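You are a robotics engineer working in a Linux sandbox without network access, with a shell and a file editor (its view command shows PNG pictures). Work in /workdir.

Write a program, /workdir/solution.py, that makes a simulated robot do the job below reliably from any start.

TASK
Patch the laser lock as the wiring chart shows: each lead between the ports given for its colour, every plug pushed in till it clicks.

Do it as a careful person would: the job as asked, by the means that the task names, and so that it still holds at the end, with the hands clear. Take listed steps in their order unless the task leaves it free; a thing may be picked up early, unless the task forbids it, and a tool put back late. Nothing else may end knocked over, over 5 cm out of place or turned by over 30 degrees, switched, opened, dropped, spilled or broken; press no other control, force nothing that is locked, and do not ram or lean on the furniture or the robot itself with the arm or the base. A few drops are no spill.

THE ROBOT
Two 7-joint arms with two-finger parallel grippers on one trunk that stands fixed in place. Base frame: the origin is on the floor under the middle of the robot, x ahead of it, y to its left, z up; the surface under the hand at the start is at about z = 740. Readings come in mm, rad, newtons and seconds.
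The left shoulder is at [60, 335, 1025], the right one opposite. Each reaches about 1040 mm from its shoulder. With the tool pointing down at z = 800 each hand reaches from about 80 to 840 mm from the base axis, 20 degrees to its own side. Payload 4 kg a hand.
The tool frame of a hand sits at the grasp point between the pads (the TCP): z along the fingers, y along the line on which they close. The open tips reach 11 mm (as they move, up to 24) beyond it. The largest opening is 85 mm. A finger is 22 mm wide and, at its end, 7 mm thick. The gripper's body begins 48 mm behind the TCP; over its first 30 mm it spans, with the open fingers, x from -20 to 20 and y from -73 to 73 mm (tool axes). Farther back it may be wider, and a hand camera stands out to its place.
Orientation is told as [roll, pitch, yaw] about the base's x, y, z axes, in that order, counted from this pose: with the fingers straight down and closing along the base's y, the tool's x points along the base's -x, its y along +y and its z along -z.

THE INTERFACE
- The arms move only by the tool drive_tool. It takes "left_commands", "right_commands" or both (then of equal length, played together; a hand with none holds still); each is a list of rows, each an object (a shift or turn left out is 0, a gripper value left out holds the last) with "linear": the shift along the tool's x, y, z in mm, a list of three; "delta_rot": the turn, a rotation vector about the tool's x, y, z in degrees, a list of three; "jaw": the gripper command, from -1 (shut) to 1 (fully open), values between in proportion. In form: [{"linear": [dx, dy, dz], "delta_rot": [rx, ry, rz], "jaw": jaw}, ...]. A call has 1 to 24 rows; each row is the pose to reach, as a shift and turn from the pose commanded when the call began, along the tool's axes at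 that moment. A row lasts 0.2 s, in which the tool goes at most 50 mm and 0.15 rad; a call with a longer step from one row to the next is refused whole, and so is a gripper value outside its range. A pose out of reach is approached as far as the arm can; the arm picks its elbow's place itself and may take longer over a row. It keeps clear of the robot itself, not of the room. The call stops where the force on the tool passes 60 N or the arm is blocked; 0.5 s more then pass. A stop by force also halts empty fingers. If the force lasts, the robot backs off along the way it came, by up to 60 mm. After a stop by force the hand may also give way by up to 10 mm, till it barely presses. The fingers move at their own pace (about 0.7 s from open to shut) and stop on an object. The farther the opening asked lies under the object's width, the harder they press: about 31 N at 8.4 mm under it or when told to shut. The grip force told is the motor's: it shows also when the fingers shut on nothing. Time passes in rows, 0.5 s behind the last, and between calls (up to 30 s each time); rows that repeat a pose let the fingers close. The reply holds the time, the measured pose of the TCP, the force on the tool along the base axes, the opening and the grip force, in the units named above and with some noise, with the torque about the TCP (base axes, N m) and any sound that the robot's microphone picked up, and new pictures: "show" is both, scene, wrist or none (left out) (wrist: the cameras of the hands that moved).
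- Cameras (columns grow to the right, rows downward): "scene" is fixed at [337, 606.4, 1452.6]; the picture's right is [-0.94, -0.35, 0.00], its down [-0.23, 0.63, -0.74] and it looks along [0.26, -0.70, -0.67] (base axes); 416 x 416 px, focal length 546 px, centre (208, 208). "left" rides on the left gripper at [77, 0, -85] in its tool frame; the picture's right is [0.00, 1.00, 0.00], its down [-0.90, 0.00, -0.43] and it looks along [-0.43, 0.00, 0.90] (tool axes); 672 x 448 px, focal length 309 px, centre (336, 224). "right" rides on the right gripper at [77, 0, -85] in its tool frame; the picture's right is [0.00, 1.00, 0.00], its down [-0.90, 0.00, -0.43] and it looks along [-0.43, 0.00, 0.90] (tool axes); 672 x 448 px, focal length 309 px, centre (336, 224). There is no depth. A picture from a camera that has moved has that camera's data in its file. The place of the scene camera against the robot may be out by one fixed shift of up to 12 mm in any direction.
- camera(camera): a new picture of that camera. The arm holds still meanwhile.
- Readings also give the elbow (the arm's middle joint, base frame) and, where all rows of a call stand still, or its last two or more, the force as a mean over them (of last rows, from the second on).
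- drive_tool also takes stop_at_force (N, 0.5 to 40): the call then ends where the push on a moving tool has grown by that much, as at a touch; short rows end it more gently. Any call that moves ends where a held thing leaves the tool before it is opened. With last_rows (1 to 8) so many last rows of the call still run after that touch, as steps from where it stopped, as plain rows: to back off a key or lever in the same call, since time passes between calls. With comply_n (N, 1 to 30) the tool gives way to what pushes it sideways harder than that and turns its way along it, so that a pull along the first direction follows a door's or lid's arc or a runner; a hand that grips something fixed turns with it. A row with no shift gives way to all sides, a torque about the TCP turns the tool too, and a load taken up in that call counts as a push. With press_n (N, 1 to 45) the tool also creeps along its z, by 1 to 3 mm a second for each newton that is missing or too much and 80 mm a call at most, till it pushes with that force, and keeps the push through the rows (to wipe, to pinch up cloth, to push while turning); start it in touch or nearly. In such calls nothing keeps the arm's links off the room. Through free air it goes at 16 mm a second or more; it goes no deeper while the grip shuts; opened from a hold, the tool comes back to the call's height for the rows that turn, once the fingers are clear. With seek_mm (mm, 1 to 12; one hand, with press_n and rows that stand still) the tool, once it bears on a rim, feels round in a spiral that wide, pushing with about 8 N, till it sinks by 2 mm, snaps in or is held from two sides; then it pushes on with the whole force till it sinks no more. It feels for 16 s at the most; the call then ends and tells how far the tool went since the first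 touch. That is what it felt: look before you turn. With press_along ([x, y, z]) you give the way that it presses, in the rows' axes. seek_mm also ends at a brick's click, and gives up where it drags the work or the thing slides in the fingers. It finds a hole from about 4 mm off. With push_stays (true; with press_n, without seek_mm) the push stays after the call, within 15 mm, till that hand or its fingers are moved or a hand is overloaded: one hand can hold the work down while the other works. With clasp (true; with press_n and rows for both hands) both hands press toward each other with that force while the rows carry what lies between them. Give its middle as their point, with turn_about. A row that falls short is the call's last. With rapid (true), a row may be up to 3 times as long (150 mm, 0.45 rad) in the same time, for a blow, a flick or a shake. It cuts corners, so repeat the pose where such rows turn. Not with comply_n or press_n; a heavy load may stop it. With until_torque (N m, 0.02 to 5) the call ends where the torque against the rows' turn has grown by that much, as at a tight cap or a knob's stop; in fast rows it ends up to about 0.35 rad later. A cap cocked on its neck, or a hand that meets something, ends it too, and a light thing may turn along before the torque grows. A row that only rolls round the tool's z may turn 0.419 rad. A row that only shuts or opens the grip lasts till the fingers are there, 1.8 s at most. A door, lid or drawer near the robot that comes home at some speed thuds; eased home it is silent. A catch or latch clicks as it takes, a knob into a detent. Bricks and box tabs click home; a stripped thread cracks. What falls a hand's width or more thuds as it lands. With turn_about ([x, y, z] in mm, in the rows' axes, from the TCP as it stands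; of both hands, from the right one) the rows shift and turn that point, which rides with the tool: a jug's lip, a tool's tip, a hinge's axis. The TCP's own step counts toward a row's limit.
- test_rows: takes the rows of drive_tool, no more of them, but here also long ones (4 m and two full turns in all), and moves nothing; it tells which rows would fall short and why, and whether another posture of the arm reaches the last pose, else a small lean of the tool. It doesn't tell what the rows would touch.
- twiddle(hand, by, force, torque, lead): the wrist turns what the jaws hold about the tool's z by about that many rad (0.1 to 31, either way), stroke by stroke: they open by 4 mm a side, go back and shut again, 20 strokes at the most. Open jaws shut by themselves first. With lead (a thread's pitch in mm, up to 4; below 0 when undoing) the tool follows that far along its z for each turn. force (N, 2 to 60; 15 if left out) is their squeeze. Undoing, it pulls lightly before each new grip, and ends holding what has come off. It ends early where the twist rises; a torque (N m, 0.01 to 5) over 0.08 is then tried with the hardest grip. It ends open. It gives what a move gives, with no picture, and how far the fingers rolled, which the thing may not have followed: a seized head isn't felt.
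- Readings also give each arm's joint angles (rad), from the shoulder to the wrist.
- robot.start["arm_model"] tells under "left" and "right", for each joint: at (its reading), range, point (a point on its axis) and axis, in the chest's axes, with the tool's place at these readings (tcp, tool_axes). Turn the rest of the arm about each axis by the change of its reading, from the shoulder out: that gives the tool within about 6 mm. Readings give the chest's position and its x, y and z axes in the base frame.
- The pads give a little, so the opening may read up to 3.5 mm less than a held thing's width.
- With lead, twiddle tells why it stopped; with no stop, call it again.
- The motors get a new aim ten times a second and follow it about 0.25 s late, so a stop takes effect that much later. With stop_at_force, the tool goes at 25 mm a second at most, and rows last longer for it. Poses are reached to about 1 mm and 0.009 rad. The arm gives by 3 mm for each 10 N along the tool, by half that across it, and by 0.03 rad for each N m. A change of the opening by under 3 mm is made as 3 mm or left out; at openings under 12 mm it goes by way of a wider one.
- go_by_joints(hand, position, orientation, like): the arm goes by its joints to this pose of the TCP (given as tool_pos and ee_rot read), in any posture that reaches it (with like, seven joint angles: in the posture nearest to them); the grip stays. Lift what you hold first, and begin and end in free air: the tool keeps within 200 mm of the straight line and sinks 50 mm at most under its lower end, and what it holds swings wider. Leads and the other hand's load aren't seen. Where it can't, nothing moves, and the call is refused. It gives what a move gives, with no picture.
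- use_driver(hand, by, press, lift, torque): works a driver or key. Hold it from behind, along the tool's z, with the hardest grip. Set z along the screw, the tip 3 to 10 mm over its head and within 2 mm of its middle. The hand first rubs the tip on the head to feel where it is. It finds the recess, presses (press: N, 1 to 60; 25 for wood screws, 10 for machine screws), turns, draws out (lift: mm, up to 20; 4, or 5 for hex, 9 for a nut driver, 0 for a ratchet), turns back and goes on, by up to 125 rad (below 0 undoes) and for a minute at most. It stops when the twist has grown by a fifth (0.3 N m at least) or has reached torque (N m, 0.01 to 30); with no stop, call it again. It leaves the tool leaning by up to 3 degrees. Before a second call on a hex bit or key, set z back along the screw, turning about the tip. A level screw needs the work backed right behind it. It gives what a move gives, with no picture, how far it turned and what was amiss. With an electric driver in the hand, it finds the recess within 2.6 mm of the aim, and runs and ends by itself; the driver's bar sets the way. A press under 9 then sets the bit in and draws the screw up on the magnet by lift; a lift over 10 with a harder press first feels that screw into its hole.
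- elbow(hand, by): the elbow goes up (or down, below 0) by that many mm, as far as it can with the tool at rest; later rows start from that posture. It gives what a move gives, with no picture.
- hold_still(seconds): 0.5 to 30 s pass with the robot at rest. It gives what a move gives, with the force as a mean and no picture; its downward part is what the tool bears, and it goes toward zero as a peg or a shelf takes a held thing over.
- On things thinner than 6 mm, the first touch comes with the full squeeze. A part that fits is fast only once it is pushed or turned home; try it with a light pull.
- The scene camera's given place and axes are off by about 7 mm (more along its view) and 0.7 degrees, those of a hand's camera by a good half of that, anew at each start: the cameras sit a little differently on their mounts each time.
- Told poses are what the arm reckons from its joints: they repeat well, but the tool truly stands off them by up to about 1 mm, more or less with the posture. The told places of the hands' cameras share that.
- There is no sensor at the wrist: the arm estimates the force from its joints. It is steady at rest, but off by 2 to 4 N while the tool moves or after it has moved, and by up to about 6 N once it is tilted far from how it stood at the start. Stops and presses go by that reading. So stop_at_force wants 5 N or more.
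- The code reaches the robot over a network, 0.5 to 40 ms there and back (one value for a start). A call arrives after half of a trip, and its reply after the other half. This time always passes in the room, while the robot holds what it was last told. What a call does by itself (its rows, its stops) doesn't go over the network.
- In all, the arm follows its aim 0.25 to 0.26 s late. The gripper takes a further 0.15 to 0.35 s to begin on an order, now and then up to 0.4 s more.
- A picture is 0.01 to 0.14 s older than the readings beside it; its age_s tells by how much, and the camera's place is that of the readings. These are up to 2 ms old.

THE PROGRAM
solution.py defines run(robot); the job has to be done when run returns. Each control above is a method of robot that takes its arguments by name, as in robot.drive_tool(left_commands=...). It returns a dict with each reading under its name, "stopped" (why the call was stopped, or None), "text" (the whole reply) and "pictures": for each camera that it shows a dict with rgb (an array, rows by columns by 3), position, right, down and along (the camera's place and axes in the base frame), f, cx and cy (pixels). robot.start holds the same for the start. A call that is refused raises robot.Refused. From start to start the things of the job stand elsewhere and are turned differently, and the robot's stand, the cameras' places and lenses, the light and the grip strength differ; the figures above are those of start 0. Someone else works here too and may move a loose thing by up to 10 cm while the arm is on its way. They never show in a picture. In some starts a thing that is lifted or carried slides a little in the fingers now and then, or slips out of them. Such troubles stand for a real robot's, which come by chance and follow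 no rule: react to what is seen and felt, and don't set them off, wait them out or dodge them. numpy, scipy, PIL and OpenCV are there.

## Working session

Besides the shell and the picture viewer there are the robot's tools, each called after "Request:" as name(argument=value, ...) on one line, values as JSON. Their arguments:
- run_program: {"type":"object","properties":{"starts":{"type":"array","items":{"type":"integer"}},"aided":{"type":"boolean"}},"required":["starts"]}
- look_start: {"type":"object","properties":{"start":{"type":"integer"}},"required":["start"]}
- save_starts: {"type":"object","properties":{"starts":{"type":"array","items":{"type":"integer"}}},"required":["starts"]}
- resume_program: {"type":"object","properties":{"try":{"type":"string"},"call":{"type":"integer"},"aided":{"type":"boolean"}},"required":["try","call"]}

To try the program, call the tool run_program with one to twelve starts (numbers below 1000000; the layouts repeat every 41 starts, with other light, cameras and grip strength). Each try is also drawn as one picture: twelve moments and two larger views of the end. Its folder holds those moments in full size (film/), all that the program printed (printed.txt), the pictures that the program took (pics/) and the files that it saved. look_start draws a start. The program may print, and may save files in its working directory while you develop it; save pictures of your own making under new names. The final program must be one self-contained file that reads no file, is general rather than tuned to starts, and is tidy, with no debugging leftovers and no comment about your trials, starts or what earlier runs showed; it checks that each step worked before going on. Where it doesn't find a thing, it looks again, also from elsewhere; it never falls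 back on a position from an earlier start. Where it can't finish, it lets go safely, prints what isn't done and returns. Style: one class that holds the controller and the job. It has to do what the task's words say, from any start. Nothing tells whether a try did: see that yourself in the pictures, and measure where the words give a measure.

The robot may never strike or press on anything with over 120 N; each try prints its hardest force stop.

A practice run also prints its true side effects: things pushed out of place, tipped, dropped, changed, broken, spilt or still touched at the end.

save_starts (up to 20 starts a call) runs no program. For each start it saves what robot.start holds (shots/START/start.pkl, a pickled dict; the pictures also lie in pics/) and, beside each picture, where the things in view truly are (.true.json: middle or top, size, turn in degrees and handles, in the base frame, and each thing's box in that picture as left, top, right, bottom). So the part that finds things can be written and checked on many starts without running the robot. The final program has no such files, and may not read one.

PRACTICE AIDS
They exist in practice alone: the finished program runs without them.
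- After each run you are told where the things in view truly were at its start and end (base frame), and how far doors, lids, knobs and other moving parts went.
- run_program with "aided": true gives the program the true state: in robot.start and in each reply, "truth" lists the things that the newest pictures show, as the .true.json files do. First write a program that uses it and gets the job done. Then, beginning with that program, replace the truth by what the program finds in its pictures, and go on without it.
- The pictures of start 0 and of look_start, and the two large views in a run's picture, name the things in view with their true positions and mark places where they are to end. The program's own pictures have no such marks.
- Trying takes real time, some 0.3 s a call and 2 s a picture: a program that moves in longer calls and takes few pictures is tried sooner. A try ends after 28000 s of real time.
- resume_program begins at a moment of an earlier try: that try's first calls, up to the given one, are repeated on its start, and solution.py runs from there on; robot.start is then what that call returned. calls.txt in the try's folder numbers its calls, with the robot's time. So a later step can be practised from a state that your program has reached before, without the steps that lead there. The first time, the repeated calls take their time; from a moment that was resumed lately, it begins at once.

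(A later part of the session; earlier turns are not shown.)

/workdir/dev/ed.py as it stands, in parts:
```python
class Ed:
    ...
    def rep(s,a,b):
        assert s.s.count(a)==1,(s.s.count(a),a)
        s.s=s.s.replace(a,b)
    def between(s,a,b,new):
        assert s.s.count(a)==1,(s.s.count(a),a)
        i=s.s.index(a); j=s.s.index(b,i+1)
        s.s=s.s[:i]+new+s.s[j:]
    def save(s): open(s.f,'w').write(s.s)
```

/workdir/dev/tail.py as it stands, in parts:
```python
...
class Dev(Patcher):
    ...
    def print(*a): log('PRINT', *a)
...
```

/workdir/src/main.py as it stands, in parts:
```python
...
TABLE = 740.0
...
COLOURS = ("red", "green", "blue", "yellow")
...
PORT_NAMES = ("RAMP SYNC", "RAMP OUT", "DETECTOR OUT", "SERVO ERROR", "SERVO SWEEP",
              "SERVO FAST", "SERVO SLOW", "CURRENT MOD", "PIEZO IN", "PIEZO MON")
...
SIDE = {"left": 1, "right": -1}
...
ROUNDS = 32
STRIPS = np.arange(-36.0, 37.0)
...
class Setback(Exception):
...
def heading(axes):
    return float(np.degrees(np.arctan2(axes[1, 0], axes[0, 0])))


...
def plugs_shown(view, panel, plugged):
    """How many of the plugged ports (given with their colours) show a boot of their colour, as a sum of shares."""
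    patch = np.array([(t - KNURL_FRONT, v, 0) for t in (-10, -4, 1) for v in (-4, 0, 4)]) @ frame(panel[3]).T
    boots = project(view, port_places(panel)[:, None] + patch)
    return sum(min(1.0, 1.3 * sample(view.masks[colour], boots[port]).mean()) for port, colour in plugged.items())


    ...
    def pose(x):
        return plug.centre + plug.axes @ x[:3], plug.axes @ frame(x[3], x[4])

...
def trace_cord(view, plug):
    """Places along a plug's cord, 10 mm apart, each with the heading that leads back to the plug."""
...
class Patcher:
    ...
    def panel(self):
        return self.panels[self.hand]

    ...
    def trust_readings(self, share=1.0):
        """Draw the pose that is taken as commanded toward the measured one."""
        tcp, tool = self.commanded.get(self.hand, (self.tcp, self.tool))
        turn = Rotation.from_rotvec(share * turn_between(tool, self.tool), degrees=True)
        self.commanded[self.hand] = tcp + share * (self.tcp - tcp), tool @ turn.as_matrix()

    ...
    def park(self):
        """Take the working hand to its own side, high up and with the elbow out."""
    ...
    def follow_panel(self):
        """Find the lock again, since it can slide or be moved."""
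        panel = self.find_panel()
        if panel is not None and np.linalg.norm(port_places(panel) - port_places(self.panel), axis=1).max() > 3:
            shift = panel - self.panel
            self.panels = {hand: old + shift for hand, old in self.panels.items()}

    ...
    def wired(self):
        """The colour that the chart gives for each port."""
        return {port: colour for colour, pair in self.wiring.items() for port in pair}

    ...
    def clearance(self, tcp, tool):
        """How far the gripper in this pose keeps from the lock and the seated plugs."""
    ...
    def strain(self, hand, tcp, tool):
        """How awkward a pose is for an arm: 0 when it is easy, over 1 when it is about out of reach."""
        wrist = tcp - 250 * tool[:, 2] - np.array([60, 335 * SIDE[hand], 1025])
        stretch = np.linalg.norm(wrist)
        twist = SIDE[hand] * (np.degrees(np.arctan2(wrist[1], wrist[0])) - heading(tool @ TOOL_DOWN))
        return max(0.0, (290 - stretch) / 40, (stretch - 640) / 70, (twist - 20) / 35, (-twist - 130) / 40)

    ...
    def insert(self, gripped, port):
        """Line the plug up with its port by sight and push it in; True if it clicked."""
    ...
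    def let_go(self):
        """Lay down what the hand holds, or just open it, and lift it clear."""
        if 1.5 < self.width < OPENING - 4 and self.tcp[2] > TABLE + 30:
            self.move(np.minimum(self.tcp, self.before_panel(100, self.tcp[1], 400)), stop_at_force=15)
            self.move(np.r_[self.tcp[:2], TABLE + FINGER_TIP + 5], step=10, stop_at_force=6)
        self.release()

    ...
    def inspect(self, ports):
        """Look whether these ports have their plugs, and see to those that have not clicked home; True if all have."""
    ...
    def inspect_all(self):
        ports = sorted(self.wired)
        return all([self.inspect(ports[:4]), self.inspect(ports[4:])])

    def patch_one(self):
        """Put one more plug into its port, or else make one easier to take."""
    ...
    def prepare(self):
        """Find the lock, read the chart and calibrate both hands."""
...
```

```bash
cd /workdir && cat dev/build.sh dev/tail.py dev/stress.py dev/S.sh dev/B.sh; ls runs | tail -20
```

```text
cd /workdir; cat src/main.py dev/tail.py $1 > solution.py; python3 -m py_compile solution.py && python3 -m pyflakes src/main.py 2>/dev/null


# ===== development wrapper (not part of the final program) =====
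import pickle, traceback
np.set_printoptions(suppress=True, precision=1, linewidth=200)
LOG = []
def log(*a): LOG.append(' '.join(str(x) for x in a))
class Dev(Patcher):
    truth = []
    def __init__(s, robot):
        super().__init__(robot); s.D = []; s.depth = 0; s.calls = 0
        for name in ('drive_tool', 'camera', 'go_by_joints', 'elbow', 'hold_still'):
            def wrap(f, name=name):
                def g(**kw):
                    s.calls += 1
                    o = f(**kw)
                    if 'truth' in o and name == 'camera': s.truth = o['truth']
                    if name == 'camera': s.lastpic = o['pictures'][kw['camera']]
                    else:
                        h = s.hand
                        ex = [l for l in o['text'].split('\n') if not l.startswith(('left', 'right', 'chest', 'time'))]
                        log(f"      #{s.calls} {name[:5]} {h[0]} t{o['time_s']} p{o[h+'_tool_pos']} r{np.degrees(o[h+'_ee_rot'])} F{np.array(o.get(h+'_mean force',o[h+'_contact_force']))} w{o[h+'_width']} q{np.array(o[h+'_joint angles'])}", *ex)
                    return o
                return g
            setattr(s, '_' + name, wrap(getattr(robot, name)))
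        s.robot = SimpleNamespace(start=robot.start, Refused=robot.Refused, test_rows=robot.test_rows, **{n: getattr(s, '_' + n) for n in ('drive_tool', 'camera', 'go_by_joints', 'elbow', 'hold_still')})
    def look(s):
        v = super().look()
        import sys
        log(f'      #{s.calls} LOOK {sys._getframe(1).f_code.co_name}')
        s.D.append(dict(call=s.calls, tag=sys._getframe(1).f_code.co_name, hand=s.hand, pic={k: x for k, x in s.lastpic.items() if k != 'rgb'}, truth=s.truth, tool=(s.tcp, s.tool), width=s.width, mount=s.mounts[s.hand].copy(), panel=s.panels.get(s.hand), filled=set(s.filled)))
        return v
    def err(s, colour, c, A):
        T = [t for t in s.truth if t['name'] == colour + ' plug']
        if not T: return ''
        t = min(T, key=lambda t: np.linalg.norm(c - t['centre']))
        return f"| truth {t['centre']} yaw {t['yaw']+90} tilt {t['tilt']} err {c - t['centre']}"
    def desc(s, p): return f"{p.colour} {p.centre} yaw {heading(p.axes):.0f} pitch {elevation(p.axes):.1f} score {p.score:.2f} {getattr(p,'clutter',0):.3f} {s.err(p.colour, p.centre, p.axes)}"
    def calibrate(s, *a):
        super().calibrate(*a); m = s.mounts[s.hand]
        ch = [t for t in s.truth if 'chassis' in t['name']]
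        log('CAL', s.hand, s.panel, m[:3], np.degrees(m[3:]), *([s.panel[:3] - np.r_[np.array(ch[0]['centre'][:2]) - 66 * frame(ch[0]['yaw'] + 90)[:2, 0], 782]] if ch else []))
    def survey(s, *a):
        P = super().survey(*a)
        for p in P: log('   seen', s.desc(p))
        return P
    def choose(s, *a):
        o = super().choose(*a); log('CHOOSE', s.desc(o[0]), *o[1:], f'#{s.calls}'); return o
    def measure_held(s, held, view):
        o = super().measure_held(held, view)
        log('  HELD', o.centre, f'tilt {elevation(TOOL_DOWN @ o.axes):.1f}', 'prior', held.centre, s.desc(make_plug(o.colour, s.tcp + s.tool @ o.centre, s.tool @ o.axes, o.score))); return o
    def tug(s, *a):
        log('  TUG'); return super().tug(*a)
    def follow_panel(s):
        old = s.panel.copy(); super().follow_panel()
        if np.abs(s.panel - old).max() > 0: log('  FOLLOW', s.panel - old)
    def find_panel(s):
        c = len(s.D); o = super().find_panel()
        if s.prepared: log('  f' .upper() + (f'{len(s.D)-c}/{np.linalg.norm(port_places(o) - port_places(s.panel), axis=1).max():.1f}' if o is not None else 'NONE'))
        return o
    def pinch_behind(s, *a):
        o = super().pinch_behind(*a); log(f'  PINCH{s.width:.0f}'); return o
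    def seat_gap(s, view, port):
        o = super().seat_gap(view, port); log('  G' + str(port) + ':' + ('None' if o is None else f'{o:.1f}')); return o
    def reseat(s, *a):
        log('  PRESS'); return super().reseat(*a)
    def read_chart(s):
        super().read_chart(); log('  WIRING', 'ok' if s.wiring == {"yellow": [1, 4], "blue": [2, 3], "green": [5, 7], "red": [6, 8]} else s.wiring)
    def push(s, *a, **k):
        log('  PUSH'); o = super().push(*a, **k); log('  PUSHED', o); return o
def run(robot):
    global print
    real = print
    def print(*a): log('PRINT', *a)
    d = Dev(robot)
    try: d.run()
    except Exception: log('EXC', traceback.format_exc()); real(traceback.format_exc()[-400:])
    finally:
        open('log.txt', 'w').write('\n'.join(LOG) + '\n'); pickle.dump(d.D, open('D.pkl', 'wb'))
        real(len(d.filled), 'filled; t', d.now['time_s'], '; notes', sum(l.startswith('PRINT') for l in LOG))

# ===== stress: deliberate drops and short pushes =====
class Dev(Dev):
    drops = 0; shorts = 0; armed = False
    def bring(s, held, port):
        if not hasattr(s, 'rng'): s.rng = np.random.default_rng(int(abs(s.panel[0] * 1000)))
        s.armed = s.drops < DROPS and s.rng.random() < 0.55; s.k = 0
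        try: super().bring(held, port)
        finally: s.armed = False
    def carry(s, tcp, tool, **o):
        if s.armed:
            s.k += 1
            if s.k >= 2 and (o.get('rest') or s.rng.random() < 0.7):
                s.armed = False; s.drops += 1; f = s.rng.uniform(0.2, 1)
                t = s.tool @ Rotation.from_rotvec(f * turn_between(s.tool, tool), degrees=True).as_matrix()
                super().carry(s.tcp + f * (tcp - s.tcp), t)
                s.set_opening(OPENING); raise Setback('DEVDROP')
        super().carry(tcp, tool, **o)
    def push(s, feel_rim):
        global HARDEST_PUSH
        if feel_rim and s.shorts < SHORTS: s.shorts += 1; HARDEST_PUSH = 6.0
        try: return super().push(feel_rim=feel_rim)
        finally: HARDEST_PUSH = 29.0
DROPS, SHORTS = 5, 1
cd /workdir; python3 dev/sum.py $1 | sed 's/ F1\/[01]\.[0-9]//g; s/ s1.00//; s/ c0.0[01]//; s/something lies under the fingers/UNDER/' | cut -c1-200
# brief digest: only the lines with something unusual
cd /workdir; bash dev/S.sh $1 | grep -E "^==|!|STOP|TUG|SHORT|RIM|FOLLOW|F1/|FNONE|F[2-5]/|EXC|THUD|F(2[6-9]|[3-9][0-9]) |WIRING [^o]|G[0-9]:(None|[3-9]|-[2-9])" | sed -E 's/ G[0-9]:-?[0-2]\.[0-9]//g'
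027_start26
028_start22
028_start26
028_start32
028_start33
028_start34
028_start35
028_start36
028_start37
029_start33
030_start26
030_start33
030_start38
030_start39
030_start41
030_start42
030_start43
030_start44
030_start45
030_start46
```

```bash
cd /workdir && sed -n 420,780p src/main.py
```

```text
    return sorted(plugs, key=lambda p: -p.score)


def obstacles(view, plug):
    """The mask of all cords and plugs in the view but this plug and the nearest stretch of its cord."""
    mask = np.maximum(view.masks[plug.colour], view.metal)
    body = [(plug.centre + along * plug.axes[:, 0], PLUG_RADIUS + 2.5) for along in (PIN_TIP, BOOT_REAR)]
    lead = body + [(place, 5.0) for place, _ in trace_cord(view, plug)]
    for (start, _), (end, radius) in zip(lead, lead[1:]):
        ends = project(view, np.array([start, end])).round().astype(int).tolist()
        cv2.line(mask, *ends, 0, int(np.clip(2 * radius * view.f / ((end - view.origin) @ view.axes[:, 2]), 1, 99)))
    return np.maximum(view.foreign[plug.colour], mask) * view.sight


def clutter(view, mask, place, yaw):
    """The share of each strip beside a place on the table (at the offsets STRIPS) that a mask covers."""
    spots = np.stack(np.broadcast_arrays(np.arange(-15.0, 16.0, 2), STRIPS[:, None], 0), -1)
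    return sample(mask, project(view, np.r_[place[:2], TABLE + PLUG_RADIUS] + spots @ frame(yaw).T)).mean(1)


def plug_clutter(view, mask, plug):
    return clutter(view, mask, plug.centre + GRIP_PLACE * plug.axes[:, 0], heading(plug.axes))


def plausible(view, plug):
    """Whether a plug shows clearly, or else dimly but with a cord behind it."""
    return plug.score > 0.85 or (plug.score > 0.5 and len(trace_cord(view, plug)) > 2)


def nose_covered(view, plug):
    """Whether a cord of another colour lies across the plug's front, so that lifting the plug would scoop it up."""
    nose = np.array([(t, v, 0) for t in np.arange(BOOT_FRONT, PIN_TIP + 3) for v in (-4, 0, 4)])
    return sample(view.foreign[plug.colour], project(view, plug.centre + nose @ plug.axes.T)).mean() > 0.08


def trace_cord(view, plug):
    """Places along a plug's cord, 10 mm apart, each with the heading that leads back to the plug."""
    place, yaw, path = np.r_[(plug.centre + PLUG_REAR * plug.axes[:, 0])[:2], TABLE + 3], heading(plug.axes), []
    evidence = np.maximum(cv2.blur(view.masks[plug.colour], (3, 3)), 0.4 * view.foreign[plug.colour]) * view.sight
    turns = np.arange(-36.0, 37.0, 3)
    while len(path) < 14:
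        ways = np.array([frame(yaw + turn)[:, 0] for turn in turns])
        fit = sample(evidence, project(view, place - ways[:, None] * np.arange(6.0, 19.0, 2)[:, None])).mean(1)
        best = np.argmax(fit - 0.002 * np.abs(turns))
        if fit[best] < 0.3:
            break
        place, yaw = place - 10 * ways[best], yaw + turns[best]
        path.append((place, yaw))
    return path


# ---------------------------------------------------------------------------------------- the job

class Patcher:
    """Drives the two arms through the job."""

    def __init__(self, robot):
        self.robot = robot
        self.now = robot.start
        self.hand = None
        self.commanded = {}
        self.mounts = {hand: np.zeros(6) for hand in SIDE}
        self.panels = {}
        self.wiring = {}
        self.filled = set()
        self.doubtful = set()
        self.tried = []
        self.tugged = []
        self.prepared = False

    # ------------------------------------------------------------------ moving

    @property
    def tcp(self):
        return np.array(self.now[f"{self.hand}_tool_pos"], float)

    @property
    def tool(self):
        return Rotation.from_euler("xyz", self.now[f"{self.hand}_ee_rot"]).as_matrix() @ TOOL_DOWN

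    @property
    def force(self):
        return np.array(self.now.get(f"{self.hand}_mean force", self.now[f"{self.hand}_contact_force"]), float)

    @property
    def width(self):
        return self.now[f"{self.hand}_width"]

    @property
    def panel(self):
        return self.panels[self.hand]

    def drive(self, shift=(0, 0, 0), turn=(0, 0, 0), opening=None, step=40.0, rest=0, **options):
        """Shift (base axes) and turn (tool axes) the working hand, then rest; False if it was stopped."""
        tcp, tool = self.commanded[self.hand]
        linear, turn = tool.T @ shift, np.asarray(turn, float)
        count = int(max(1, min(np.ceil(np.linalg.norm(shift) / step), 24 - rest), np.ceil(np.linalg.norm(turn) / 8)))
        jaw = {} if opening is None else {"jaw": float(np.clip(2 * opening / FULL_OPENING - 1, -1, 1))}
        rows = [{"linear": (linear * share).tolist(), "delta_rot": (turn * share).tolist(), **jaw}
                for share in np.minimum(np.arange(1, count + rest + 1) / count, 1)]
        self.now = self.robot.drive_tool(**{f"{self.hand}_commands": rows}, **options)
        self.commanded[self.hand] = tcp + shift, tool @ Rotation.from_rotvec(turn, degrees=True).as_matrix()
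        if self.now["stopped"]:
            self.trust_readings()
        return not self.now["stopped"]

    def trust_readings(self, share=1.0):
        """Draw the pose that is taken as commanded toward the measured one."""
        tcp, tool = self.commanded.get(self.hand, (self.tcp, self.tool))
        turn = Rotation.from_rotvec(share * turn_between(tool, self.tool), degrees=True)
        self.commanded[self.hand] = tcp + share * (self.tcp - tcp), tool @ turn.as_matrix()

    def move(self, tcp, tool=None, within=3.0, **options):
        """Take the working hand to a pose in a straight line; False if it did not get there."""
        tool = self.commanded[self.hand][1] if tool is None else tool
        for _ in range(3):
            old_tcp, old_tool = self.commanded[self.hand]
            turn = turn_between(old_tool, tool)
            share = min(1.0, 150 / max(np.linalg.norm(turn), 1e-6))
            if not self.drive(share * (tcp - old_tcp), share * turn, **options):
                return False
            miss, twist = np.linalg.norm(tcp - self.tcp), np.linalg.norm(turn_between(self.tool, tool))
            arrived = miss < 3 and twist < 2
            self.trust_readings(0.3 if arrived else 1.0)
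            if arrived and miss < within:
                break
        return arrived

    def reach(self, tcp, tool=None, **options):
        if not self.move(tcp, tool, **options):
            raise Setback("the hand did not get where it was sent")

    def set_opening(self, opening):
        self.drive(opening=opening, rest=2)

    def rise(self):
        """Lift the hand straight up till it is above everything on the table."""
        if self.tcp[2] < TRAVEL_HEIGHT - 5:
            self.move(np.r_[self.tcp[:2], TRAVEL_HEIGHT], step=25)

    def travel(self, tcp, tool, opening=OPENING):
        """Take the empty hand to a pose above the table's things and let it settle there."""
        self.rise()
        self.reach(np.r_[tcp[:2], max(tcp[2], TRAVEL_HEIGHT)], tool, opening=opening, rest=2)
        if tcp[2] < TRAVEL_HEIGHT:
            self.reach(tcp, tool, step=25, rest=2)

    def park(self):
        """Take the working hand to its own side, high up and with the elbow out."""
        self.rise()
        place = [450.0, 400.0 * SIDE[self.hand], TABLE + 290]
        try:
            self.now = self.robot.go_by_joints(hand=self.hand, position=place, orientation=[0, 0, 0], like=ELBOW_OUT)
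            self.trust_readings()
        except self.robot.Refused:
            self.move(np.array(place), tool_frame())

    def use(self, hand):
        if self.hand not in (None, hand):
            self.park()
        self.hand = hand

    # ------------------------------------------------------------------ looking

    def solids(self):
        """The lock's parts and the seated plugs, as boxes in the panel's frame that stand on the table."""
        sides = [PORT_PITCH * (4.5 - port) for port in self.filled]
        return np.array([*LOCK_PARTS, *((-38, 0, y - 7, y + 7, PORT_HEIGHT + 7) for y in sides)], float)

    def look(self):
        """A picture from the working hand, with what the fingers and the lock hide marked as out of sight."""
        view = make_view(self.robot.camera(camera=self.hand)["pictures"][self.hand], self.mounts[self.hand])
        for side in (1, -1):
            finger = (FINGER_OUTLINE + [0, (self.width - OPENING) / 2, 0]) * [1, side, 1]
            hide(view, self.tcp + finger @ self.tool.T)
        if self.hand in self.panels:
            for index, (x0, x1, y0, y1, top) in enumerate(self.solids()):
                bottom = 0 if index < len(LOCK_PARTS) else PORT_HEIGHT - 7
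                box = np.array([(x, y, z) for x in (x0, x1) for y in (y0, y1) for z in (bottom, top)])
                hide(view, np.r_[self.panel[:2], TABLE] + box @ frame(self.panel[3]).T)
        return view

    def before_panel(self, distance, y, height):
        """The place at this y of the base and this height that is so far in front of the ports."""
        x, middle, _, yaw = self.panel
        return np.array([x - distance - (y - middle) * np.tan(np.radians(yaw)), y, TABLE + height])

    def find_panel(self):
        """The panel as a single picture shows it, or None if its ports show from nowhere."""
        height = self.panel[2] if self.prepared else TABLE + PORT_HEIGHT
        self.rise()
        for x, y, z in ((400, 0, 240), (420, -90, 220), (420, 90, 220), (470, 0, 200), (370, 0, 280)):
            if self.move(np.array([x, y, TABLE + z]), tool_frame(0, 35), opening=FULL_OPENING, rest=3):
                panel = find_port_row(self.look(), height, self.plugged)
                if panel is not None:
                    return panel
        return None

    def ports_shown(self, view):
        """How many ports show, open or plugged, where they are expected."""
        return len(match_holes(view, self.panel, 4.0)[0]) + plugs_shown(view, self.panel, self.plugged)

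    def follow_panel(self):
        """Find the lock again, since it can slide or be moved."""
        panel = self.find_panel()
        if panel is not None and np.linalg.norm(port_places(panel) - port_places(self.panel), axis=1).max() > 3:
            shift = panel - self.panel
            self.panels = {hand: old + shift for hand, old in self.panels.items()}

    def calibrate(self, panel):
        """Measure the panel as the working hand finds it, and how that hand's camera sits on its mount."""
        self.panels[self.hand] = panel
        y, views = np.clip(panel[1] + 60 * SIDE[self.hand], -80, 80), []
        for distance, height, yaw, tilt in ((110, 160, 0, 35), (70, 90, 28, 22), (70, 90, -28, 22),
                                            (60, 65, 0, GRIP_TILT), (40, 150, 0, 5)):
            if self.move(self.before_panel(distance, y, height), tool_frame(yaw, tilt), opening=FULL_OPENING, rest=4,
                         **({"stop_at_force": 15} if views else {})):
                views.append(self.look())
        panel, mount, counts = adjust(views, panel, np.zeros(6))
        if sum(count >= 3 for count in counts) < 4:
            raise Setback("the ports did not show well enough to measure them")
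        self.panels[self.hand], self.mounts[self.hand] = panel, mount

    def read_chart(self):
        for distance, offset, height in ((30, 0, 260), (0, 60, 240), (0, -60, 240), (70, 0, 230), (-40, 0, 270)):
            place = self.before_panel(distance, np.clip(self.panel[1] + offset, -90, 90), height)
            self.move(place, tool_frame(0, 65), opening=FULL_OPENING, rest=3)
            self.wiring = read_wiring(self.look(), self.panel) or {}
            if self.wiring:
                return
        raise Setback("the wiring chart could not be read")

    @property
    def wired(self):
        """The colour that the chart gives for each port."""
        return {port: colour for colour, pair in self.wiring.items() for port in pair}

    @property
    def plugged(self):
        return {port: self.wired[port] for port in self.filled}

    def open_ports(self, colour):
        return [port for port in self.wiring[colour] if port not in self.filled]

    def survey(self):
        """The loose plugs that are still wanted, looking from one place after another till a promising one shows."""
        plugs = []
        for distance, offset in LOOKOUTS:
            if offset:
                self.use("left" if offset > 0 else "right")
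            try:
                self.travel(self.before_panel(distance, self.panel[1] + offset, 270), tool_frame())
            except Setback:
                continue
            view = self.look()
            for colour in filter(self.open_ports, self.wiring):
                for plug in find_plugs(view, colour):
                    if all(np.linalg.norm(p.centre - plug.centre) > 11 for p in plugs if p.colour == colour):
                        plug.clutter = plug_clutter(view, obstacles(view, plug), plug)[UNDER_FINGERS].mean()
                        plugs.append(plug)
            if any(self.failures(plug) < (3 if plug.score > 0.75 else 1) for plug in plugs):
                break
        return plugs

    # ------------------------------------------------------------------ planning

    def clearance(self, tcp, tool):
        """How far the gripper in this pose keeps from the lock and the seated plugs."""
        points = (tcp + GRIPPER_HULL @ tool.T - np.r_[self.panel[:2], TABLE]) @ frame(self.panel[3])
        boxes = self.solids()[:, None]
        gaps = np.stack([np.maximum(boxes[..., 0] - points[:, 0], points[:, 0] - boxes[..., 1]),
                         np.maximum(boxes[..., 2] - points[:, 1], points[:, 1] - boxes[..., 3]),
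                         points[:, 2] - boxes[..., 4]])
        return float(np.linalg.norm(np.maximum(gaps, 0), axis=0).min())

    def grip_pose(self, plug):
        """The pose in which the pads stand either side of the boot, their tips just above the table.

        Close to the lock the hand leans back further and stands a little askew.
        """
        yaw = heading(plug.axes)
        for tilt, skew in ((GRIP_TILT, 0), (18, 0), (18, -12 * np.sign(yaw))):
            tool = tool_frame(yaw + skew, tilt)
            tcp = plug.centre + GRIP_PLACE * frame(yaw)[:, 0] - tool @ [1.0, 0.0, 19.5]
            tcp[2] = TABLE + 0.6 - (tool @ [PAD_HALF, 0, FINGER_TIP])[2]
            if self.clearance(tcp, tool) > 4:
                break
        return tcp, tool

    def failures(self, plug):
        """How many tries at a plug in this place have come to nothing."""
        return sum(p.colour == plug.colour and np.linalg.norm(p.centre - plug.centre) < 20 for p in self.tried)

    def overhang(self, port, place):
        """How surely (0 to 1) the cord that hangs from this port lies over this place."""
        x, y, _ = (place - port_places(self.panel)[port]) @ frame(self.panel[3])
        return np.clip((25 - abs(y)) / 12, 0, 1) if -190 < x < 0 else 0.0

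    def strain(self, hand, tcp, tool):
        """How awkward a pose is for an arm: 0 when it is easy, over 1 when it is about out of reach."""
        wrist = tcp - 250 * tool[:, 2] - np.array([60, 335 * SIDE[hand], 1025])
        stretch = np.linalg.norm(wrist)
        twist = SIDE[hand] * (np.degrees(np.arctan2(wrist[1], wrist[0])) - heading(tool @ TOOL_DOWN))
        return max(0.0, (290 - stretch) / 40, (stretch - 640) / 70, (twist - 20) / 35, (-twist - 130) / 40)

    def choose(self, plugs):
        """The plug to take next, its port and the hand for it."""
        options = []
        places = port_places(self.panel)
        for plug in plugs:
            ports = sorted(self.open_ports(plug.colour))
            others = [p for p in plugs if p is not plug]
            partner = max((p for p in others if p.colour == plug.colour), key=lambda p: p.score, default=None)
            tcp, tool = self.grip_pose(plug)
            cost = 8 * plug.clutter + 8 * (1 - plug.score) + 2 * self.failures(plug) + 0.5 * len(ports)
            if partner is None or len(ports) == 1:
                port = min(ports, key=lambda k: np.linalg.norm(places[k] - plug.centre))
            else:
                # The left plug takes the left port, and goes first unless it would cross its partner.
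                side = 1 if plug.centre[1] > partner.centre[1] else -1
                port = ports[0] if side > 0 else ports[1]
                cost += float(side * (places[port][1] - partner.centre[1]) < 30)
            cost += 5 * sum(self.overhang(port, other.centre) for other in others)
            for hand in SIDE:
                strain = max(self.strain(hand, tcp, tool),
                             self.strain(hand, places[port] + [-32, 0, 20], tool_frame(0, GRIP_TILT)))
                options.append((cost + 6 * strain ** 2 + 0.4 * (hand != self.hand) - SIDE[hand] * plug.centre[1] / 300,
                                plug, port, hand))
        return min(options, key=lambda option: option[0])[1:]

    def choose_pinch(self, view, mask, plug):
        """The pose for pinching a lead at its plug's front or on its cord, clear of others and not tried before."""
        options = []
        for index, (place, yaw) in enumerate([(plug.centre + 8 * plug.axes[:, 0], heading(plug.axes)), *trace_cord(view, plug)]):
            yaw, play = (yaw + 90) % 180 - 90, 7.0 if index else 3.0
            cover = clutter(view, mask, place, yaw)
            cost = (0.005 * index + 0.02 * sum(self.overhang(port, place) for port in self.filled)
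                    + 0.1 * sum(np.linalg.norm((place - old)[:2]) < 15 for old in self.tugged))
            for aside, skew in play * np.array([(0, 0), (1, 0), (-1, 0), (0, 3.5), (0, -3.5)]):
                tcp, tool = np.r_[(place + aside * frame(yaw)[:, 1])[:2], TABLE + FINGER_TIP], tool_frame(yaw + skew)
                if self.clearance(tcp, tool) > 5:
                    options.append((cost + cover[np.abs(STRIPS - aside) < 20].mean() + 0.001 * abs(aside) + 0.0005 * abs(skew)
                                    + self.strain(self.hand, tcp, tool) ** 2, tcp, tool))
        if not options:
            raise Setback(f"the {plug.colour} lead can't be reached")
        return min(options, key=lambda option: option[0])[1:]

    def choose_pull(self, view, mask, plug, tcp, tool):
        """The pose to take a pinching hand to from this one, so that the plug comes to lie in the open."""
        axes, options = frame(self.panel[3]), []
        for back, aside, swing in product((0, 30, 60, 90), (-40, -20, 0, 20, 40), (-40, -20, 0, 20, 40)):
            shift = axes @ [-back, aside, 0]
            halfway, there = (make_plug(plug.colour, tcp + share * shift + frame(share * swing) @ (plug.centre - tcp),
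                                        frame(share * swing) @ plug.axes) for share in (0.5, 1))
            pose, way = (tcp + shift, frame(swing) @ tool), np.linalg.norm(there.centre - plug.centre)
            cost = (4 * plug_clutter(view, mask, there)[np.abs(STRIPS) < 27].mean()
                    + plug_clutter(view, mask, halfway)[np.abs(STRIPS) < 8].mean()
                    + 0.002 * (way + np.linalg.norm(shift)) + 0.003 * abs(heading(there.axes))
                    + max(0, 16 - self.clearance(*self.grip_pose(there))) / 10 + self.strain(self.hand, *pose) ** 2
                    + 2 * (way < 25) + 5 * (self.clearance(*pose) < 5 or (pose[0] - self.panel[:3]) @ axes[:, 0] < -250))
            options.append((cost, pose))
```

```bash
cd /workdir && sed -n 780,1100p src/main.py
```

```text
            options.append((cost, pose))
        return min(options, key=lambda option: option[0])[1]

    # ------------------------------------------------------------------ handling a plug

    def sight_plug(self, plug, tcp, tool):
        """Look at a plug from this pose, or else from beside it; the plug as it now shows, and the view."""
        for aside in (0, 90, -90):
            self.travel(tcp + aside * tool[:, 1], tool, opening=0)
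            view = self.look()
            near = [p for p in find_plugs(view, plug.colour) if np.linalg.norm(p.centre - plug.centre) < 20]
            seen = near[0] if near else fit_plug([view], plug, (3, 3, 0.7, 8, 2))
            if plausible(view, seen):
                return seen, view
        raise Setback(f"the {plug.colour} plug is not where it was seen")

    def hover(self, plug, port, cover, straight):
        """Bring the open fingers just over a plug; they come down shut and part the cords that hang over it.

        They rather come down on the side of the plug's port, so that its lead does not get wound round those cords.
        Parting can drag the plug along; if told so, they come straight down, open.
        """
        tcp, tool = self.grip_pose(plug)
        tcp = tcp + (plug.centre[2] - TABLE + PLUG_RADIUS + 1.5) * UP
        offsets = [v for v in range(-26, 27, 2) if self.clearance(tcp + v * tool[:, 1], tool) > 2]
        if 0 not in offsets:
            raise Setback(f"there is no room for the fingers at the {plug.colour} plug")
        cover, opening = (0 * cover, OPENING) if straight else (cover, 0)
        toward = (port_places(self.panel)[port] - tcp) @ frame(self.panel[3])[:, 1]
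        offset = min(offsets, key=lambda v: cover[np.abs(STRIPS - v) < 11].mean() + 0.002 * abs(v) + 0.03 * (v * toward < 0))
        landing = tcp + (offset * tool[:, 1] if offset else 4 * UP)
        self.travel(np.r_[landing[:2], TRAVEL_HEIGHT], tool, opening)
        if not self.move(landing, tool, stop_at_force=7):
            if self.tcp[2] > landing[2] + 10:
                raise Setback(f"something is in the way over the {plug.colour} plug")
            self.drive(3 * UP)
        if offset:
            self.reach(np.r_[tcp[:2], self.tcp[2]], tool, stop_at_force=7)
        if cover[UNDER_FINGERS].mean() > 0.05:
            self.set_opening(OPENING + 14)
        self.drive(opening=OPENING, rest=3)

    def pick(self, plug, port, straight):
        """Take a plug by its boot and lift it; the plug as it was gripped, in the tool's frame."""
        ahead = np.r_[(plug.centre + 25 * plug.axes[:, 0])[:2], TRAVEL_HEIGHT]
        plug, above = self.sight_plug(plug, ahead, tool_frame(heading(plug.axes)))
        self.hover(plug, port, plug_clutter(above, obstacles(above, plug), plug), straight)
        close = self.look()
        nearly = fit_plug([close], plug, (3, 3, 1, 8, 3))
        if nearly.score < 0.5:
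            raise Setback(f"the {plug.colour} plug is no longer where it was")
        # Both views together tell how high the plug lies, unless the fingers have moved it in between.
        along, across, _ = (nearly.centre - plug.centre) @ plug.axes
        unmoved = -3 < along < 6 and abs(across) < 2 and abs(turn_between(plug.axes, nearly.axes)[2]) < 3
        plug = fit_plug([above, close], nearly, (3, 3, 1.5, 5, 6)) if unmoved else nearly
        tcp, tool = self.grip_pose(plug)
        if np.linalg.norm((tcp - self.tcp)[:2]) > 2:
            self.reach(np.r_[tcp[:2], self.tcp[2]], tool, stop_at_force=7)
        self.move(tcp, tool, step=4, rest=1, stop_at_force=7)
        if self.tcp[2] > tcp[2] + 4.5:
            raise Setback(f"something lies under the fingers at the {plug.colour} plug")
        self.set_opening(0)
        if not 11.0 < self.width < 14.5:
            raise Setback(f"the fingers did not close on the {plug.colour} plug alone")
        self.tried.pop()
        gripped = make_plug(plug.colour, self.tool.T @ (plug.centre - self.tcp) * [1, 0, 1],
                            self.tool.T @ frame(heading(self.tool @ TOOL_DOWN), elevation(plug.axes)))
        if nose_covered(above, plug):
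            self.carry(self.tcp + 2 * UP - 30 * plug.axes[:, 0] * [1, 1, 0], self.tool)
        self.carry(self.tcp + 25 * UP, self.tool, rest=2)
        return gripped

    def tug(self, plug):
        """Draw a plug that can't be taken where it lies out into the open."""
        plug, view = self.sight_plug(plug, np.r_[plug.centre[:2], TABLE + 230], tool_frame())
        mask = obstacles(view, plug)
        tcp, tool = self.choose_pinch(view, mask, plug)
        self.tugged.append(tcp)
        self.travel(np.r_[tcp[:2], TRAVEL_HEIGHT], tool)
        self.move(tcp + 16 * UP, tool, stop_at_force=7)
        if self.tcp[2] < tcp[2] + 19:
            self.move(tcp - 2 * UP, tool, step=2, stop_at_force=5)
        if self.tcp[2] > tcp[2] + 5:
            raise Setback(f"something lies under the fingers at the {plug.colour} lead")
        self.set_opening(0)
        if self.width < 1.0:
            raise Setback(f"the fingers missed the {plug.colour} lead")
        self.drive(6 * UP, rest=2)
        if not self.move(*self.choose_pull(view, mask, plug, self.tcp, tool), stop_at_force=7):
            raise Setback(f"the {plug.colour} lead is caught")
        self.release()

    def measure_held(self, gripped, view):
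        """How a plug that was gripped so sits in the fingers now, in the tool's frame."""
        tcp, tool = self.tcp, self.tool
        plug = make_plug(gripped.colour, tcp + tool @ gripped.centre, tool @ gripped.axes)
        plug = fit_plug([view], plug, (3, 2, 0.35, 0.4, 8))
        if self.width < 10 or plug.score < 0.4:
            raise Setback(f"the {plug.colour} plug slipped in the fingers")
        return make_plug(plug.colour, tool.T @ (plug.centre - tcp), tool.T @ plug.axes, plug.score)

    def carry(self, tcp, tool, **options):
        """Move with a plug in the hand, stopping if its cord snags."""
        if not self.move(tcp, tool, stop_at_force=10, **options):
            raise Setback("the plug could not be carried on")

    def aim(self, held, tip):
        """The pose that holds the plug square to the panel with its pin's tip at this place."""
        axes = frame(self.panel[3])
        tool = axes @ held.axes.T
        return tip - PIN_TIP * axes[:, 0] - tool @ held.centre, tool

    def bring(self, gripped, port):
        """Carry the plug over the other leads to the front of its port."""
        held = self.measure_held(gripped, self.look())
        inward = frame(self.panel[3])[:, 0]
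        place = port_places(self.panel)[port]
        tcp, tool = self.aim(held, place - 28 * inward)
        height = tcp[2] + CARRY_HEIGHT - place[2]
        retreat = max(0.0, (self.tcp - tcp) @ inward)
        self.carry(np.r_[self.tcp[:2], height], self.tool)
        if retreat > 5:
            self.carry(self.tcp - (retreat + 5) * inward, self.tool)
        self.carry(np.r_[tcp[:2], height], tool)
        self.carry(tcp, tool, rest=3)

    def insert(self, gripped, port):
        """Line the plug up with its port by sight and push it in; True if it clicked."""
        axes = frame(self.panel[3])
        view = self.look()
        held = self.measure_held(gripped, view)
        ports, pixels = match_holes(view, self.panel, 4.0)
        place = port_places(self.panel)[port]
        if port in ports:
            # The hole lies on its line of sight, as near as can be to where it was expected.
            place = on_plane(view, pixels[ports.index(port)], place, UP - 0.3 * axes[:, 0])
        elif self.ports_shown(view) < 2:
            raise Setback(f"{PORT_NAMES[port]} does not show where it was")
        idle = self.force
        for left, up in ((0, 0), (0, 2.5), (0, -2.5), (2.5, 0), (-2.5, 0)):
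            tcp, tool = self.aim(held, place + axes @ [-5, left, up])
            if self.clearance(tcp + 13 * axes[:, 0], tool) < 0.5:
                raise Setback(f"the {held.colour} plug sits badly in the fingers")
            self.carry(tcp, tool, within=0.8, rest=2)
            if (idle - self.force) @ axes[:, 0] > 5:
                break
            outcome = self.push(feel_rim=True)
            if outcome == "click":
                return True
            before, held = held, self.measure_held(gripped, self.look())
            if np.linalg.norm(turn_between(before.axes, held.axes)) > 10:
                break
            if outcome == "short":
                return False
        raise Setback(f"the {held.colour} plug did not find its way into {PORT_NAMES[port]}")

    def clicked(self):
        return "snap" in str(self.now.get("heard", ""))

    def push(self, feel_rim):
        """Push toward the panel step by step, giving way to the sides, then take the load off the arm.

        Tells "click", "rim" if the pin stands on the port's rim or slides off it, or else "short".
        """
        axes = frame(self.panel[3])
        start, idle, step, touch, outcome = self.tcp, self.force, 6 * axes[:, 0], None, "short"
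        for _ in range(18):
            went_on = self.drive(step, step=2, rest=2)
            (depth, *drift), (load, *sideways) = (self.tcp - start) @ axes, (idle - self.force) @ axes
            if touch is None and load > 4:
                touch = depth, load
            stands = touch and load > touch[1] + 10 and depth - touch[0] < 0.06 * (load - touch[1])
            if self.clicked():
                outcome = "click"
            elif feel_rim and (stands or np.linalg.norm(drift) > 5):
                outcome = "rim"
            if outcome != "short" or depth > 17 or load > HARDEST_PUSH or not went_on:
                break
            step = axes @ np.r_[3.0, -0.1 * np.array(sideways)]
        self.drive(self.tcp - self.commanded[self.hand][0] + 0.5 * axes[:, 0], step=5, rest=2)
        return "click" if self.clicked() else outcome

    def pinch_behind(self, port, gap, height):
        """Shut the fingers behind the boot of a plug that stands out of its port by this gap; True if they hold."""
        tcp = port_places(self.panel)[port] + frame(self.panel[3]) @ [BEHIND_BOOT - gap - 3, 0, height]
        self.travel(np.r_[tcp[:2], TRAVEL_HEIGHT], tool_frame(self.panel[3]))
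        if not self.move(tcp, rest=1, stop_at_force=7) and self.tcp[2] > tcp[2] + 6:
            raise Setback(f"something is in the way before {PORT_NAMES[port]}")
        self.set_opening(0)
        return self.width > 1.5

    def withstands_pull(self):
        return not self.drive(-15 * frame(self.panel[3])[:, 0], stop_at_force=8)

    def reseat(self, port, gap):
        """Push a plug that is not home in its port on from behind its boot, or else draw it away from the panel."""
        self.filled.discard(port)
        self.doubtful.add(port)
        if gap < 7 and self.pinch_behind(port, gap, 15):
            if self.push(feel_rim=False) == "click" or (gap < 2 and self.withstands_pull()):
                self.filled.add(port)
                self.release()
                return
        elif not self.pinch_behind(port, min(gap, 8), 0):
            # The plug has sunk below its port, so its cord is on the table.
            self.doubtful.discard(port)
            if self.pinch_behind(port, 8, FINGER_TIP - PORT_HEIGHT):
                self.drive(8 * UP)
        self.let_go()

    def release(self):
        self.set_opening(OPENING)
        self.rise()

    def let_go(self):
        """Lay down what the hand holds, or just open it, and lift it clear."""
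        if 1.5 < self.width < OPENING - 4 and self.tcp[2] > TABLE + 30:
            self.move(np.minimum(self.tcp, self.before_panel(100, self.tcp[1], 400)), stop_at_force=15)
            self.move(np.r_[self.tcp[:2], TABLE + FINGER_TIP + 5], step=10, stop_at_force=6)
        self.release()

    # ------------------------------------------------------------------ the whole job

    def seat_gap(self, view, port):
        """How far the plug in a port stands out from home, or None if no plug of its colour shows there."""
        axes = frame(self.panel[3])
        home = port_places(self.panel)[port] - KNURL_FRONT * axes[:, 0]
        plug = fit_plug([view], make_plug(self.wired[port], home - 3 * axes[:, 0], axes), (8, 2, 0.1, 5, 2))
        gap, aside, _ = (home - plug.centre) @ axes
        return gap if plug.score > 0.35 and abs(aside) < 8 and gap < 20 else None

    def inspect(self, ports):
        """Look whether these ports have their plugs, and see to those that have not clicked home; True if all have."""
        middle = port_places(self.panel)[ports, 1].mean()
        self.travel(self.before_panel(25, middle, 150), tool_frame(), opening=FULL_OPENING)
        view = self.look()
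        holes = match_holes(view, self.panel, 3.0)[0]
        if self.ports_shown(view) < 3:
            raise Setback("the ports do not show where they were")
        for port in ports:
            gap = self.seat_gap(view, port)
            if gap is None:
                self.doubtful.discard(port)
                # Only an open hole proves a port empty; a plug that clicked may be hidden by a cord.
                if port in holes:
                    self.filled.discard(port)
            elif gap > 4 or port not in self.filled:
                self.reseat(port, gap)
                return False
        return self.filled.issuperset(ports)

    def inspect_all(self):
        ports = sorted(self.wired)
        return all([self.inspect(ports[:4]), self.inspect(ports[4:])])

    def patch_one(self):
        """Put one more plug into its port, or else make one easier to take."""
        plugs = self.survey()
        if not plugs:
            self.inspect_all()
            return
        plug, port, hand = self.choose(plugs)
        self.use(hand)
        attempt = self.failures(plug) % 3
        self.tried.append(plug)
        if (attempt == 1 and plug.clutter > 0.02) or self.clearance(*self.grip_pose(plug)) < 3:
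            self.tug(plug)
            return
        gripped = self.pick(plug, port, straight=attempt == 2)
        self.bring(gripped, port)
        self.doubtful.add(port)
        if self.insert(gripped, port):
            self.filled.add(port)
        self.release()

    def prepare(self):
        """Find the lock, read the chart and calibrate both hands."""
        self.use("right")
        panel = self.find_panel()
        if panel is None:
            raise Setback("the lock's ports were not found")
        self.panels[self.hand] = panel
        if not self.wiring:
            self.read_chart()
        for hand in ("right", "left"):
            self.use(hand)
            self.calibrate(self.panels["right"])
        self.prepared = True

    def run(self):
        for self.hand in SIDE:
            self.trust_readings()
            self.park()
        done = False
        for _ in range(ROUNDS):
            try:
                if self.prepared:
                    self.follow_panel()
                else:
                    self.prepare()
                self.doubtful -= self.filled
                if self.doubtful:
                    self.inspect([min(self.doubtful)])
                elif len(self.filled) < len(self.wired):
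                    self.patch_one()
                elif done := self.inspect_all():
                    break
            except Setback as setback:
                print(f"Trying again: {setback}.")
                self.let_go()
        self.park()
        if not done:
            missing = [PORT_NAMES[port] for port in sorted(self.wired) if port not in self.filled]
            print("Not done:", "no plug is home in " + ", ".join(missing) if missing else "the patching was not confirmed")


def run(robot):
    Patcher(robot).run()
```

```bash
cd /workdir && awk 'length>120{print FILENAME":"FNR": "length}' src/main.py | wc -l; awk 'length>120{print FNR": "$0}' src/main.py; cat dev/ed.py
```

```text
11
138:     masks = {c: ((strength[c] > np.maximum(least[c], 0.56 * cv2.dilate(strength[c], np.ones((5, 5))))) & hue.get(c, True))
150:     bridge = cv2.getStructuringElement(cv2.MORPH_ELLIPSE, (int(9 * view.f / max(view.told_origin[2] - TABLE, 100)) | 1,) * 2)
151:     view.foreign = {c: cv2.dilate(np.maximum.reduce([masks[k] for k in COLOURS if k != c]), np.ones((3, 3))) for c in COLOURS}
224:                 score = sum(miss < 4) + plugs_shown(view, panel, plugged) - 0.01 * np.minimum(miss, 4).sum() - 10 * stretch
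292:                 template = cv2.GaussianBlur(cv2.resize(word, (width, height), interpolation=cv2.INTER_AREA), (0, 0), 0.8)
356:     mask = cv2.morphologyEx(cv2.getRectSubPix(view.masks[colour], tuple(size), middle), cv2.MORPH_CLOSE, np.ones((3, 3)))
753:         for index, (place, yaw) in enumerate([(plug.centre + 8 * plug.axes[:, 0], heading(plug.axes)), *trace_cord(view, plug)]):
761:                     options.append((cost + cover[np.abs(STRIPS - aside) < 20].mean() + 0.001 * abs(aside) + 0.0005 * abs(skew)
779:                     + 2 * (way < 25) + 5 * (self.clearance(*pose) < 5 or (pose[0] - self.panel[:3]) @ axes[:, 0] < -250))
809:         offset = min(offsets, key=lambda v: cover[np.abs(STRIPS - v) < 11].mean() + 0.002 * abs(v) + 0.03 * (v * toward < 0))
1093:             print("Not done:", "no plug is home in " + ", ".join(missing) if missing else "the patching was not confirmed")
class Ed:
    def __init__(s,f='/workdir/src/main.py'): s.f=f; s.s=open(f).read()
    def rep(s,a,b):
        assert s.s.count(a)==1,(s.s.count(a),a)
        s.s=s.s.replace(a,b)
    def between(s,a,b,new):
        assert s.s.count(a)==1,(s.s.count(a),a)
        i=s.s.index(a); j=s.s.index(b,i+1)
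        s.s=s.s[:i]+new+s.s[j:]
    def save(s): open(s.f,'w').write(s.s)
```

```bash
cd /workdir && cat > /tmp/e.py <<'EOF'
import sys; sys.path.insert(0,'/workdir/dev')
from ed import Ed
e=Ed()
e.rep('''    masks = {c: ((strength[c] > np.maximum(least[c], 0.56 * cv2.dilate(strength[c], np.ones((5, 5))))) & hue.get(c, True))
             .astype(np.float32) for c in COLOURS}
''','''    masks = {}
    for c in COLOURS:
        threshold = np.maximum(least[c], 0.56 * cv2.dilate(strength[c], np.ones((5, 5))))
        masks[c] = ((strength[c] > threshold) & hue.get(c, True)).astype(np.float32)
''')
e.rep('''    bridge = cv2.getStructuringElement(cv2.MORPH_ELLIPSE, (int(9 * view.f / max(view.told_origin[2] - TABLE, 100)) | 1,) * 2)
    view.foreign = {c: cv2.dilate(np.maximum.reduce([masks[k] for k in COLOURS if k != c]), np.ones((3, 3))) for c in COLOURS}
''','''    span = int(9 * view.f / max(view.told_origin[2] - TABLE, 100)) | 1
    bridge = cv2.getStructuringElement(cv2.MORPH_ELLIPSE, (span, span))
    view.foreign = {c: cv2.dilate(np.maximum.reduce([masks[k] for k in COLOURS if k != c]), np.ones((3, 3)))
                    for c in COLOURS}
''')
e.rep('''                score = sum(miss < 4) + plugs_shown(view, panel, plugged) - 0.01 * np.minimum(miss, 4).sum() - 10 * stretch
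''','''                score = (sum(miss < 4) + plugs_shown(view, panel, plugged)
                         - 0.01 * np.minimum(miss, 4).sum() - 10 * stretch)
''')
e.rep('''                template = cv2.GaussianBlur(cv2.resize(word, (width, height), interpolation=cv2.INTER_AREA), (0, 0), 0.8)
''','''                template = cv2.resize(word, (width, height), interpolation=cv2.INTER_AREA)
                template = cv2.GaussianBlur(template, (0, 0), 0.8)
''')
e.rep('''    mask = cv2.morphologyEx(cv2.getRectSubPix(view.masks[colour], tuple(size), middle), cv2.MORPH_CLOSE, np.ones((3, 3)))
    strength = cv2.getRectSubPix(view.strength[colour], tuple(size), middle)
    small, large = np.ones((3, 3), np.uint8), np.ones((5, 5), np.uint8)
''','''    small, large = np.ones((3, 3), np.uint8), np.ones((5, 5), np.uint8)
    mask = cv2.morphologyEx(cv2.getRectSubPix(view.masks[colour], tuple(size), middle), cv2.MORPH_CLOSE, small)
    strength = cv2.getRectSubPix(view.strength[colour], tuple(size), middle)
''')
e.rep('''        for index, (place, yaw) in enumerate([(plug.centre + 8 * plug.axes[:, 0], heading(plug.axes)), *trace_cord(view, plug)]):
''','''        front = plug.centre + 8 * plug.axes[:, 0], heading(plug.axes)
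        for index, (place, yaw) in enumerate([front, *trace_cord(view, plug)]):
''')
e.rep('''                    options.append((cost + cover[np.abs(STRIPS - aside) < 20].mean() + 0.001 * abs(aside) + 0.0005 * abs(skew)
                                    + self.strain(self.hand, tcp, tool) ** 2, tcp, tool))
''','''                    options.append((cost + cover[np.abs(STRIPS - aside) < 20].mean() + 0.001 * abs(aside)
                                    + 0.0005 * abs(skew) + self.strain(self.hand, tcp, tool) ** 2, tcp, tool))
''')
e.rep('''                    + 2 * (way < 25) + 5 * (self.clearance(*pose) < 5 or (pose[0] - self.panel[:3]) @ axes[:, 0] < -250))
''','''                    + 2 * (way < 25)
                    + 5 * (self.clearance(*pose) < 5 or (pose[0] - self.panel[:3]) @ axes[:, 0] < -250))
''')
e.rep('''        offset = min(offsets, key=lambda v: cover[np.abs(STRIPS - v) < 11].mean() + 0.002 * abs(v) + 0.03 * (v * toward < 0))
''','''        offset = min(offsets, key=lambda v: (cover[np.abs(STRIPS - v) < 11].mean()
                                             + 0.002 * abs(v) + 0.03 * (v * toward < 0)))
''')
e.between('''    def run(self):
        for self.hand''','''

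def run(robot):''','''    def advance(self):
        """Take the next step of the job; True once all plugs are seen to be home."""
        if self.prepared:
            self.follow_panel()
        else:
            self.prepare()
        self.doubtful -= self.filled
        if self.doubtful:
            self.inspect([min(self.doubtful)])
        elif len(self.filled) < len(self.wired):
            self.patch_one()
        else:
            return self.inspect_all()
        return False

    def report_undone(self):
        missing = [f"the {colour} plug is not home in {PORT_NAMES[port]}"
                   for port, colour in sorted(self.wired.items()) if port not in self.filled]
        if not self.wiring:
            missing = ["no lead is patched"]
        print("Not done: " + "; ".join(missing or ["the plugs were not all seen to be home"]) + ".")

    def run(self):
        for hand in SIDE:
            self.hand = hand
            self.trust_readings()
            self.park()
        for _ in range(ROUNDS):
            try:
                if self.advance():
                    break
            except (Setback, self.robot.Refused) as setback:
                print(f"Trying again: {setback}.")
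                self.let_go()
        else:
            self.report_undone()
        self.park()
''')
e.save()
EOF
python3 /tmp/e.py && bash dev/build.sh dev/stress.py; awk 'length>120{print FNR": "$0}' src/main.py; tail -50 src/main.py
```

```text
            raise Setback("the lock's ports were not found")
        self.panels[self.hand] = panel
        if not self.wiring:
            self.read_chart()
        for hand in ("right", "left"):
            self.use(hand)
            self.calibrate(self.panels["right"])
        self.prepared = True

    def advance(self):
        """Take the next step of the job; True once all plugs are seen to be home."""
        if self.prepared:
            self.follow_panel()
        else:
            self.prepare()
        self.doubtful -= self.filled
        if self.doubtful:
            self.inspect([min(self.doubtful)])
        elif len(self.filled) < len(self.wired):
            self.patch_one()
        else:
            return self.inspect_all()
        return False

    def report_undone(self):
        missing = [f"the {colour} plug is not home in {PORT_NAMES[port]}"
                   for port, colour in sorted(self.wired.items()) if port not in self.filled]
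        if not self.wiring:
            missing = ["no lead is patched"]
        print("Not done: " + "; ".join(missing or ["the plugs were not all seen to be home"]) + ".")

    def run(self):
        for hand in SIDE:
            self.hand = hand
            self.trust_readings()
            self.park()
        for _ in range(ROUNDS):
            try:
                if self.advance():
                    break
            except (Setback, self.robot.Refused) as setback:
                print(f"Trying again: {setback}.")
                self.let_go()
        else:
            self.report_undone()
        self.park()


def run(robot):
    Patcher(robot).run()
```

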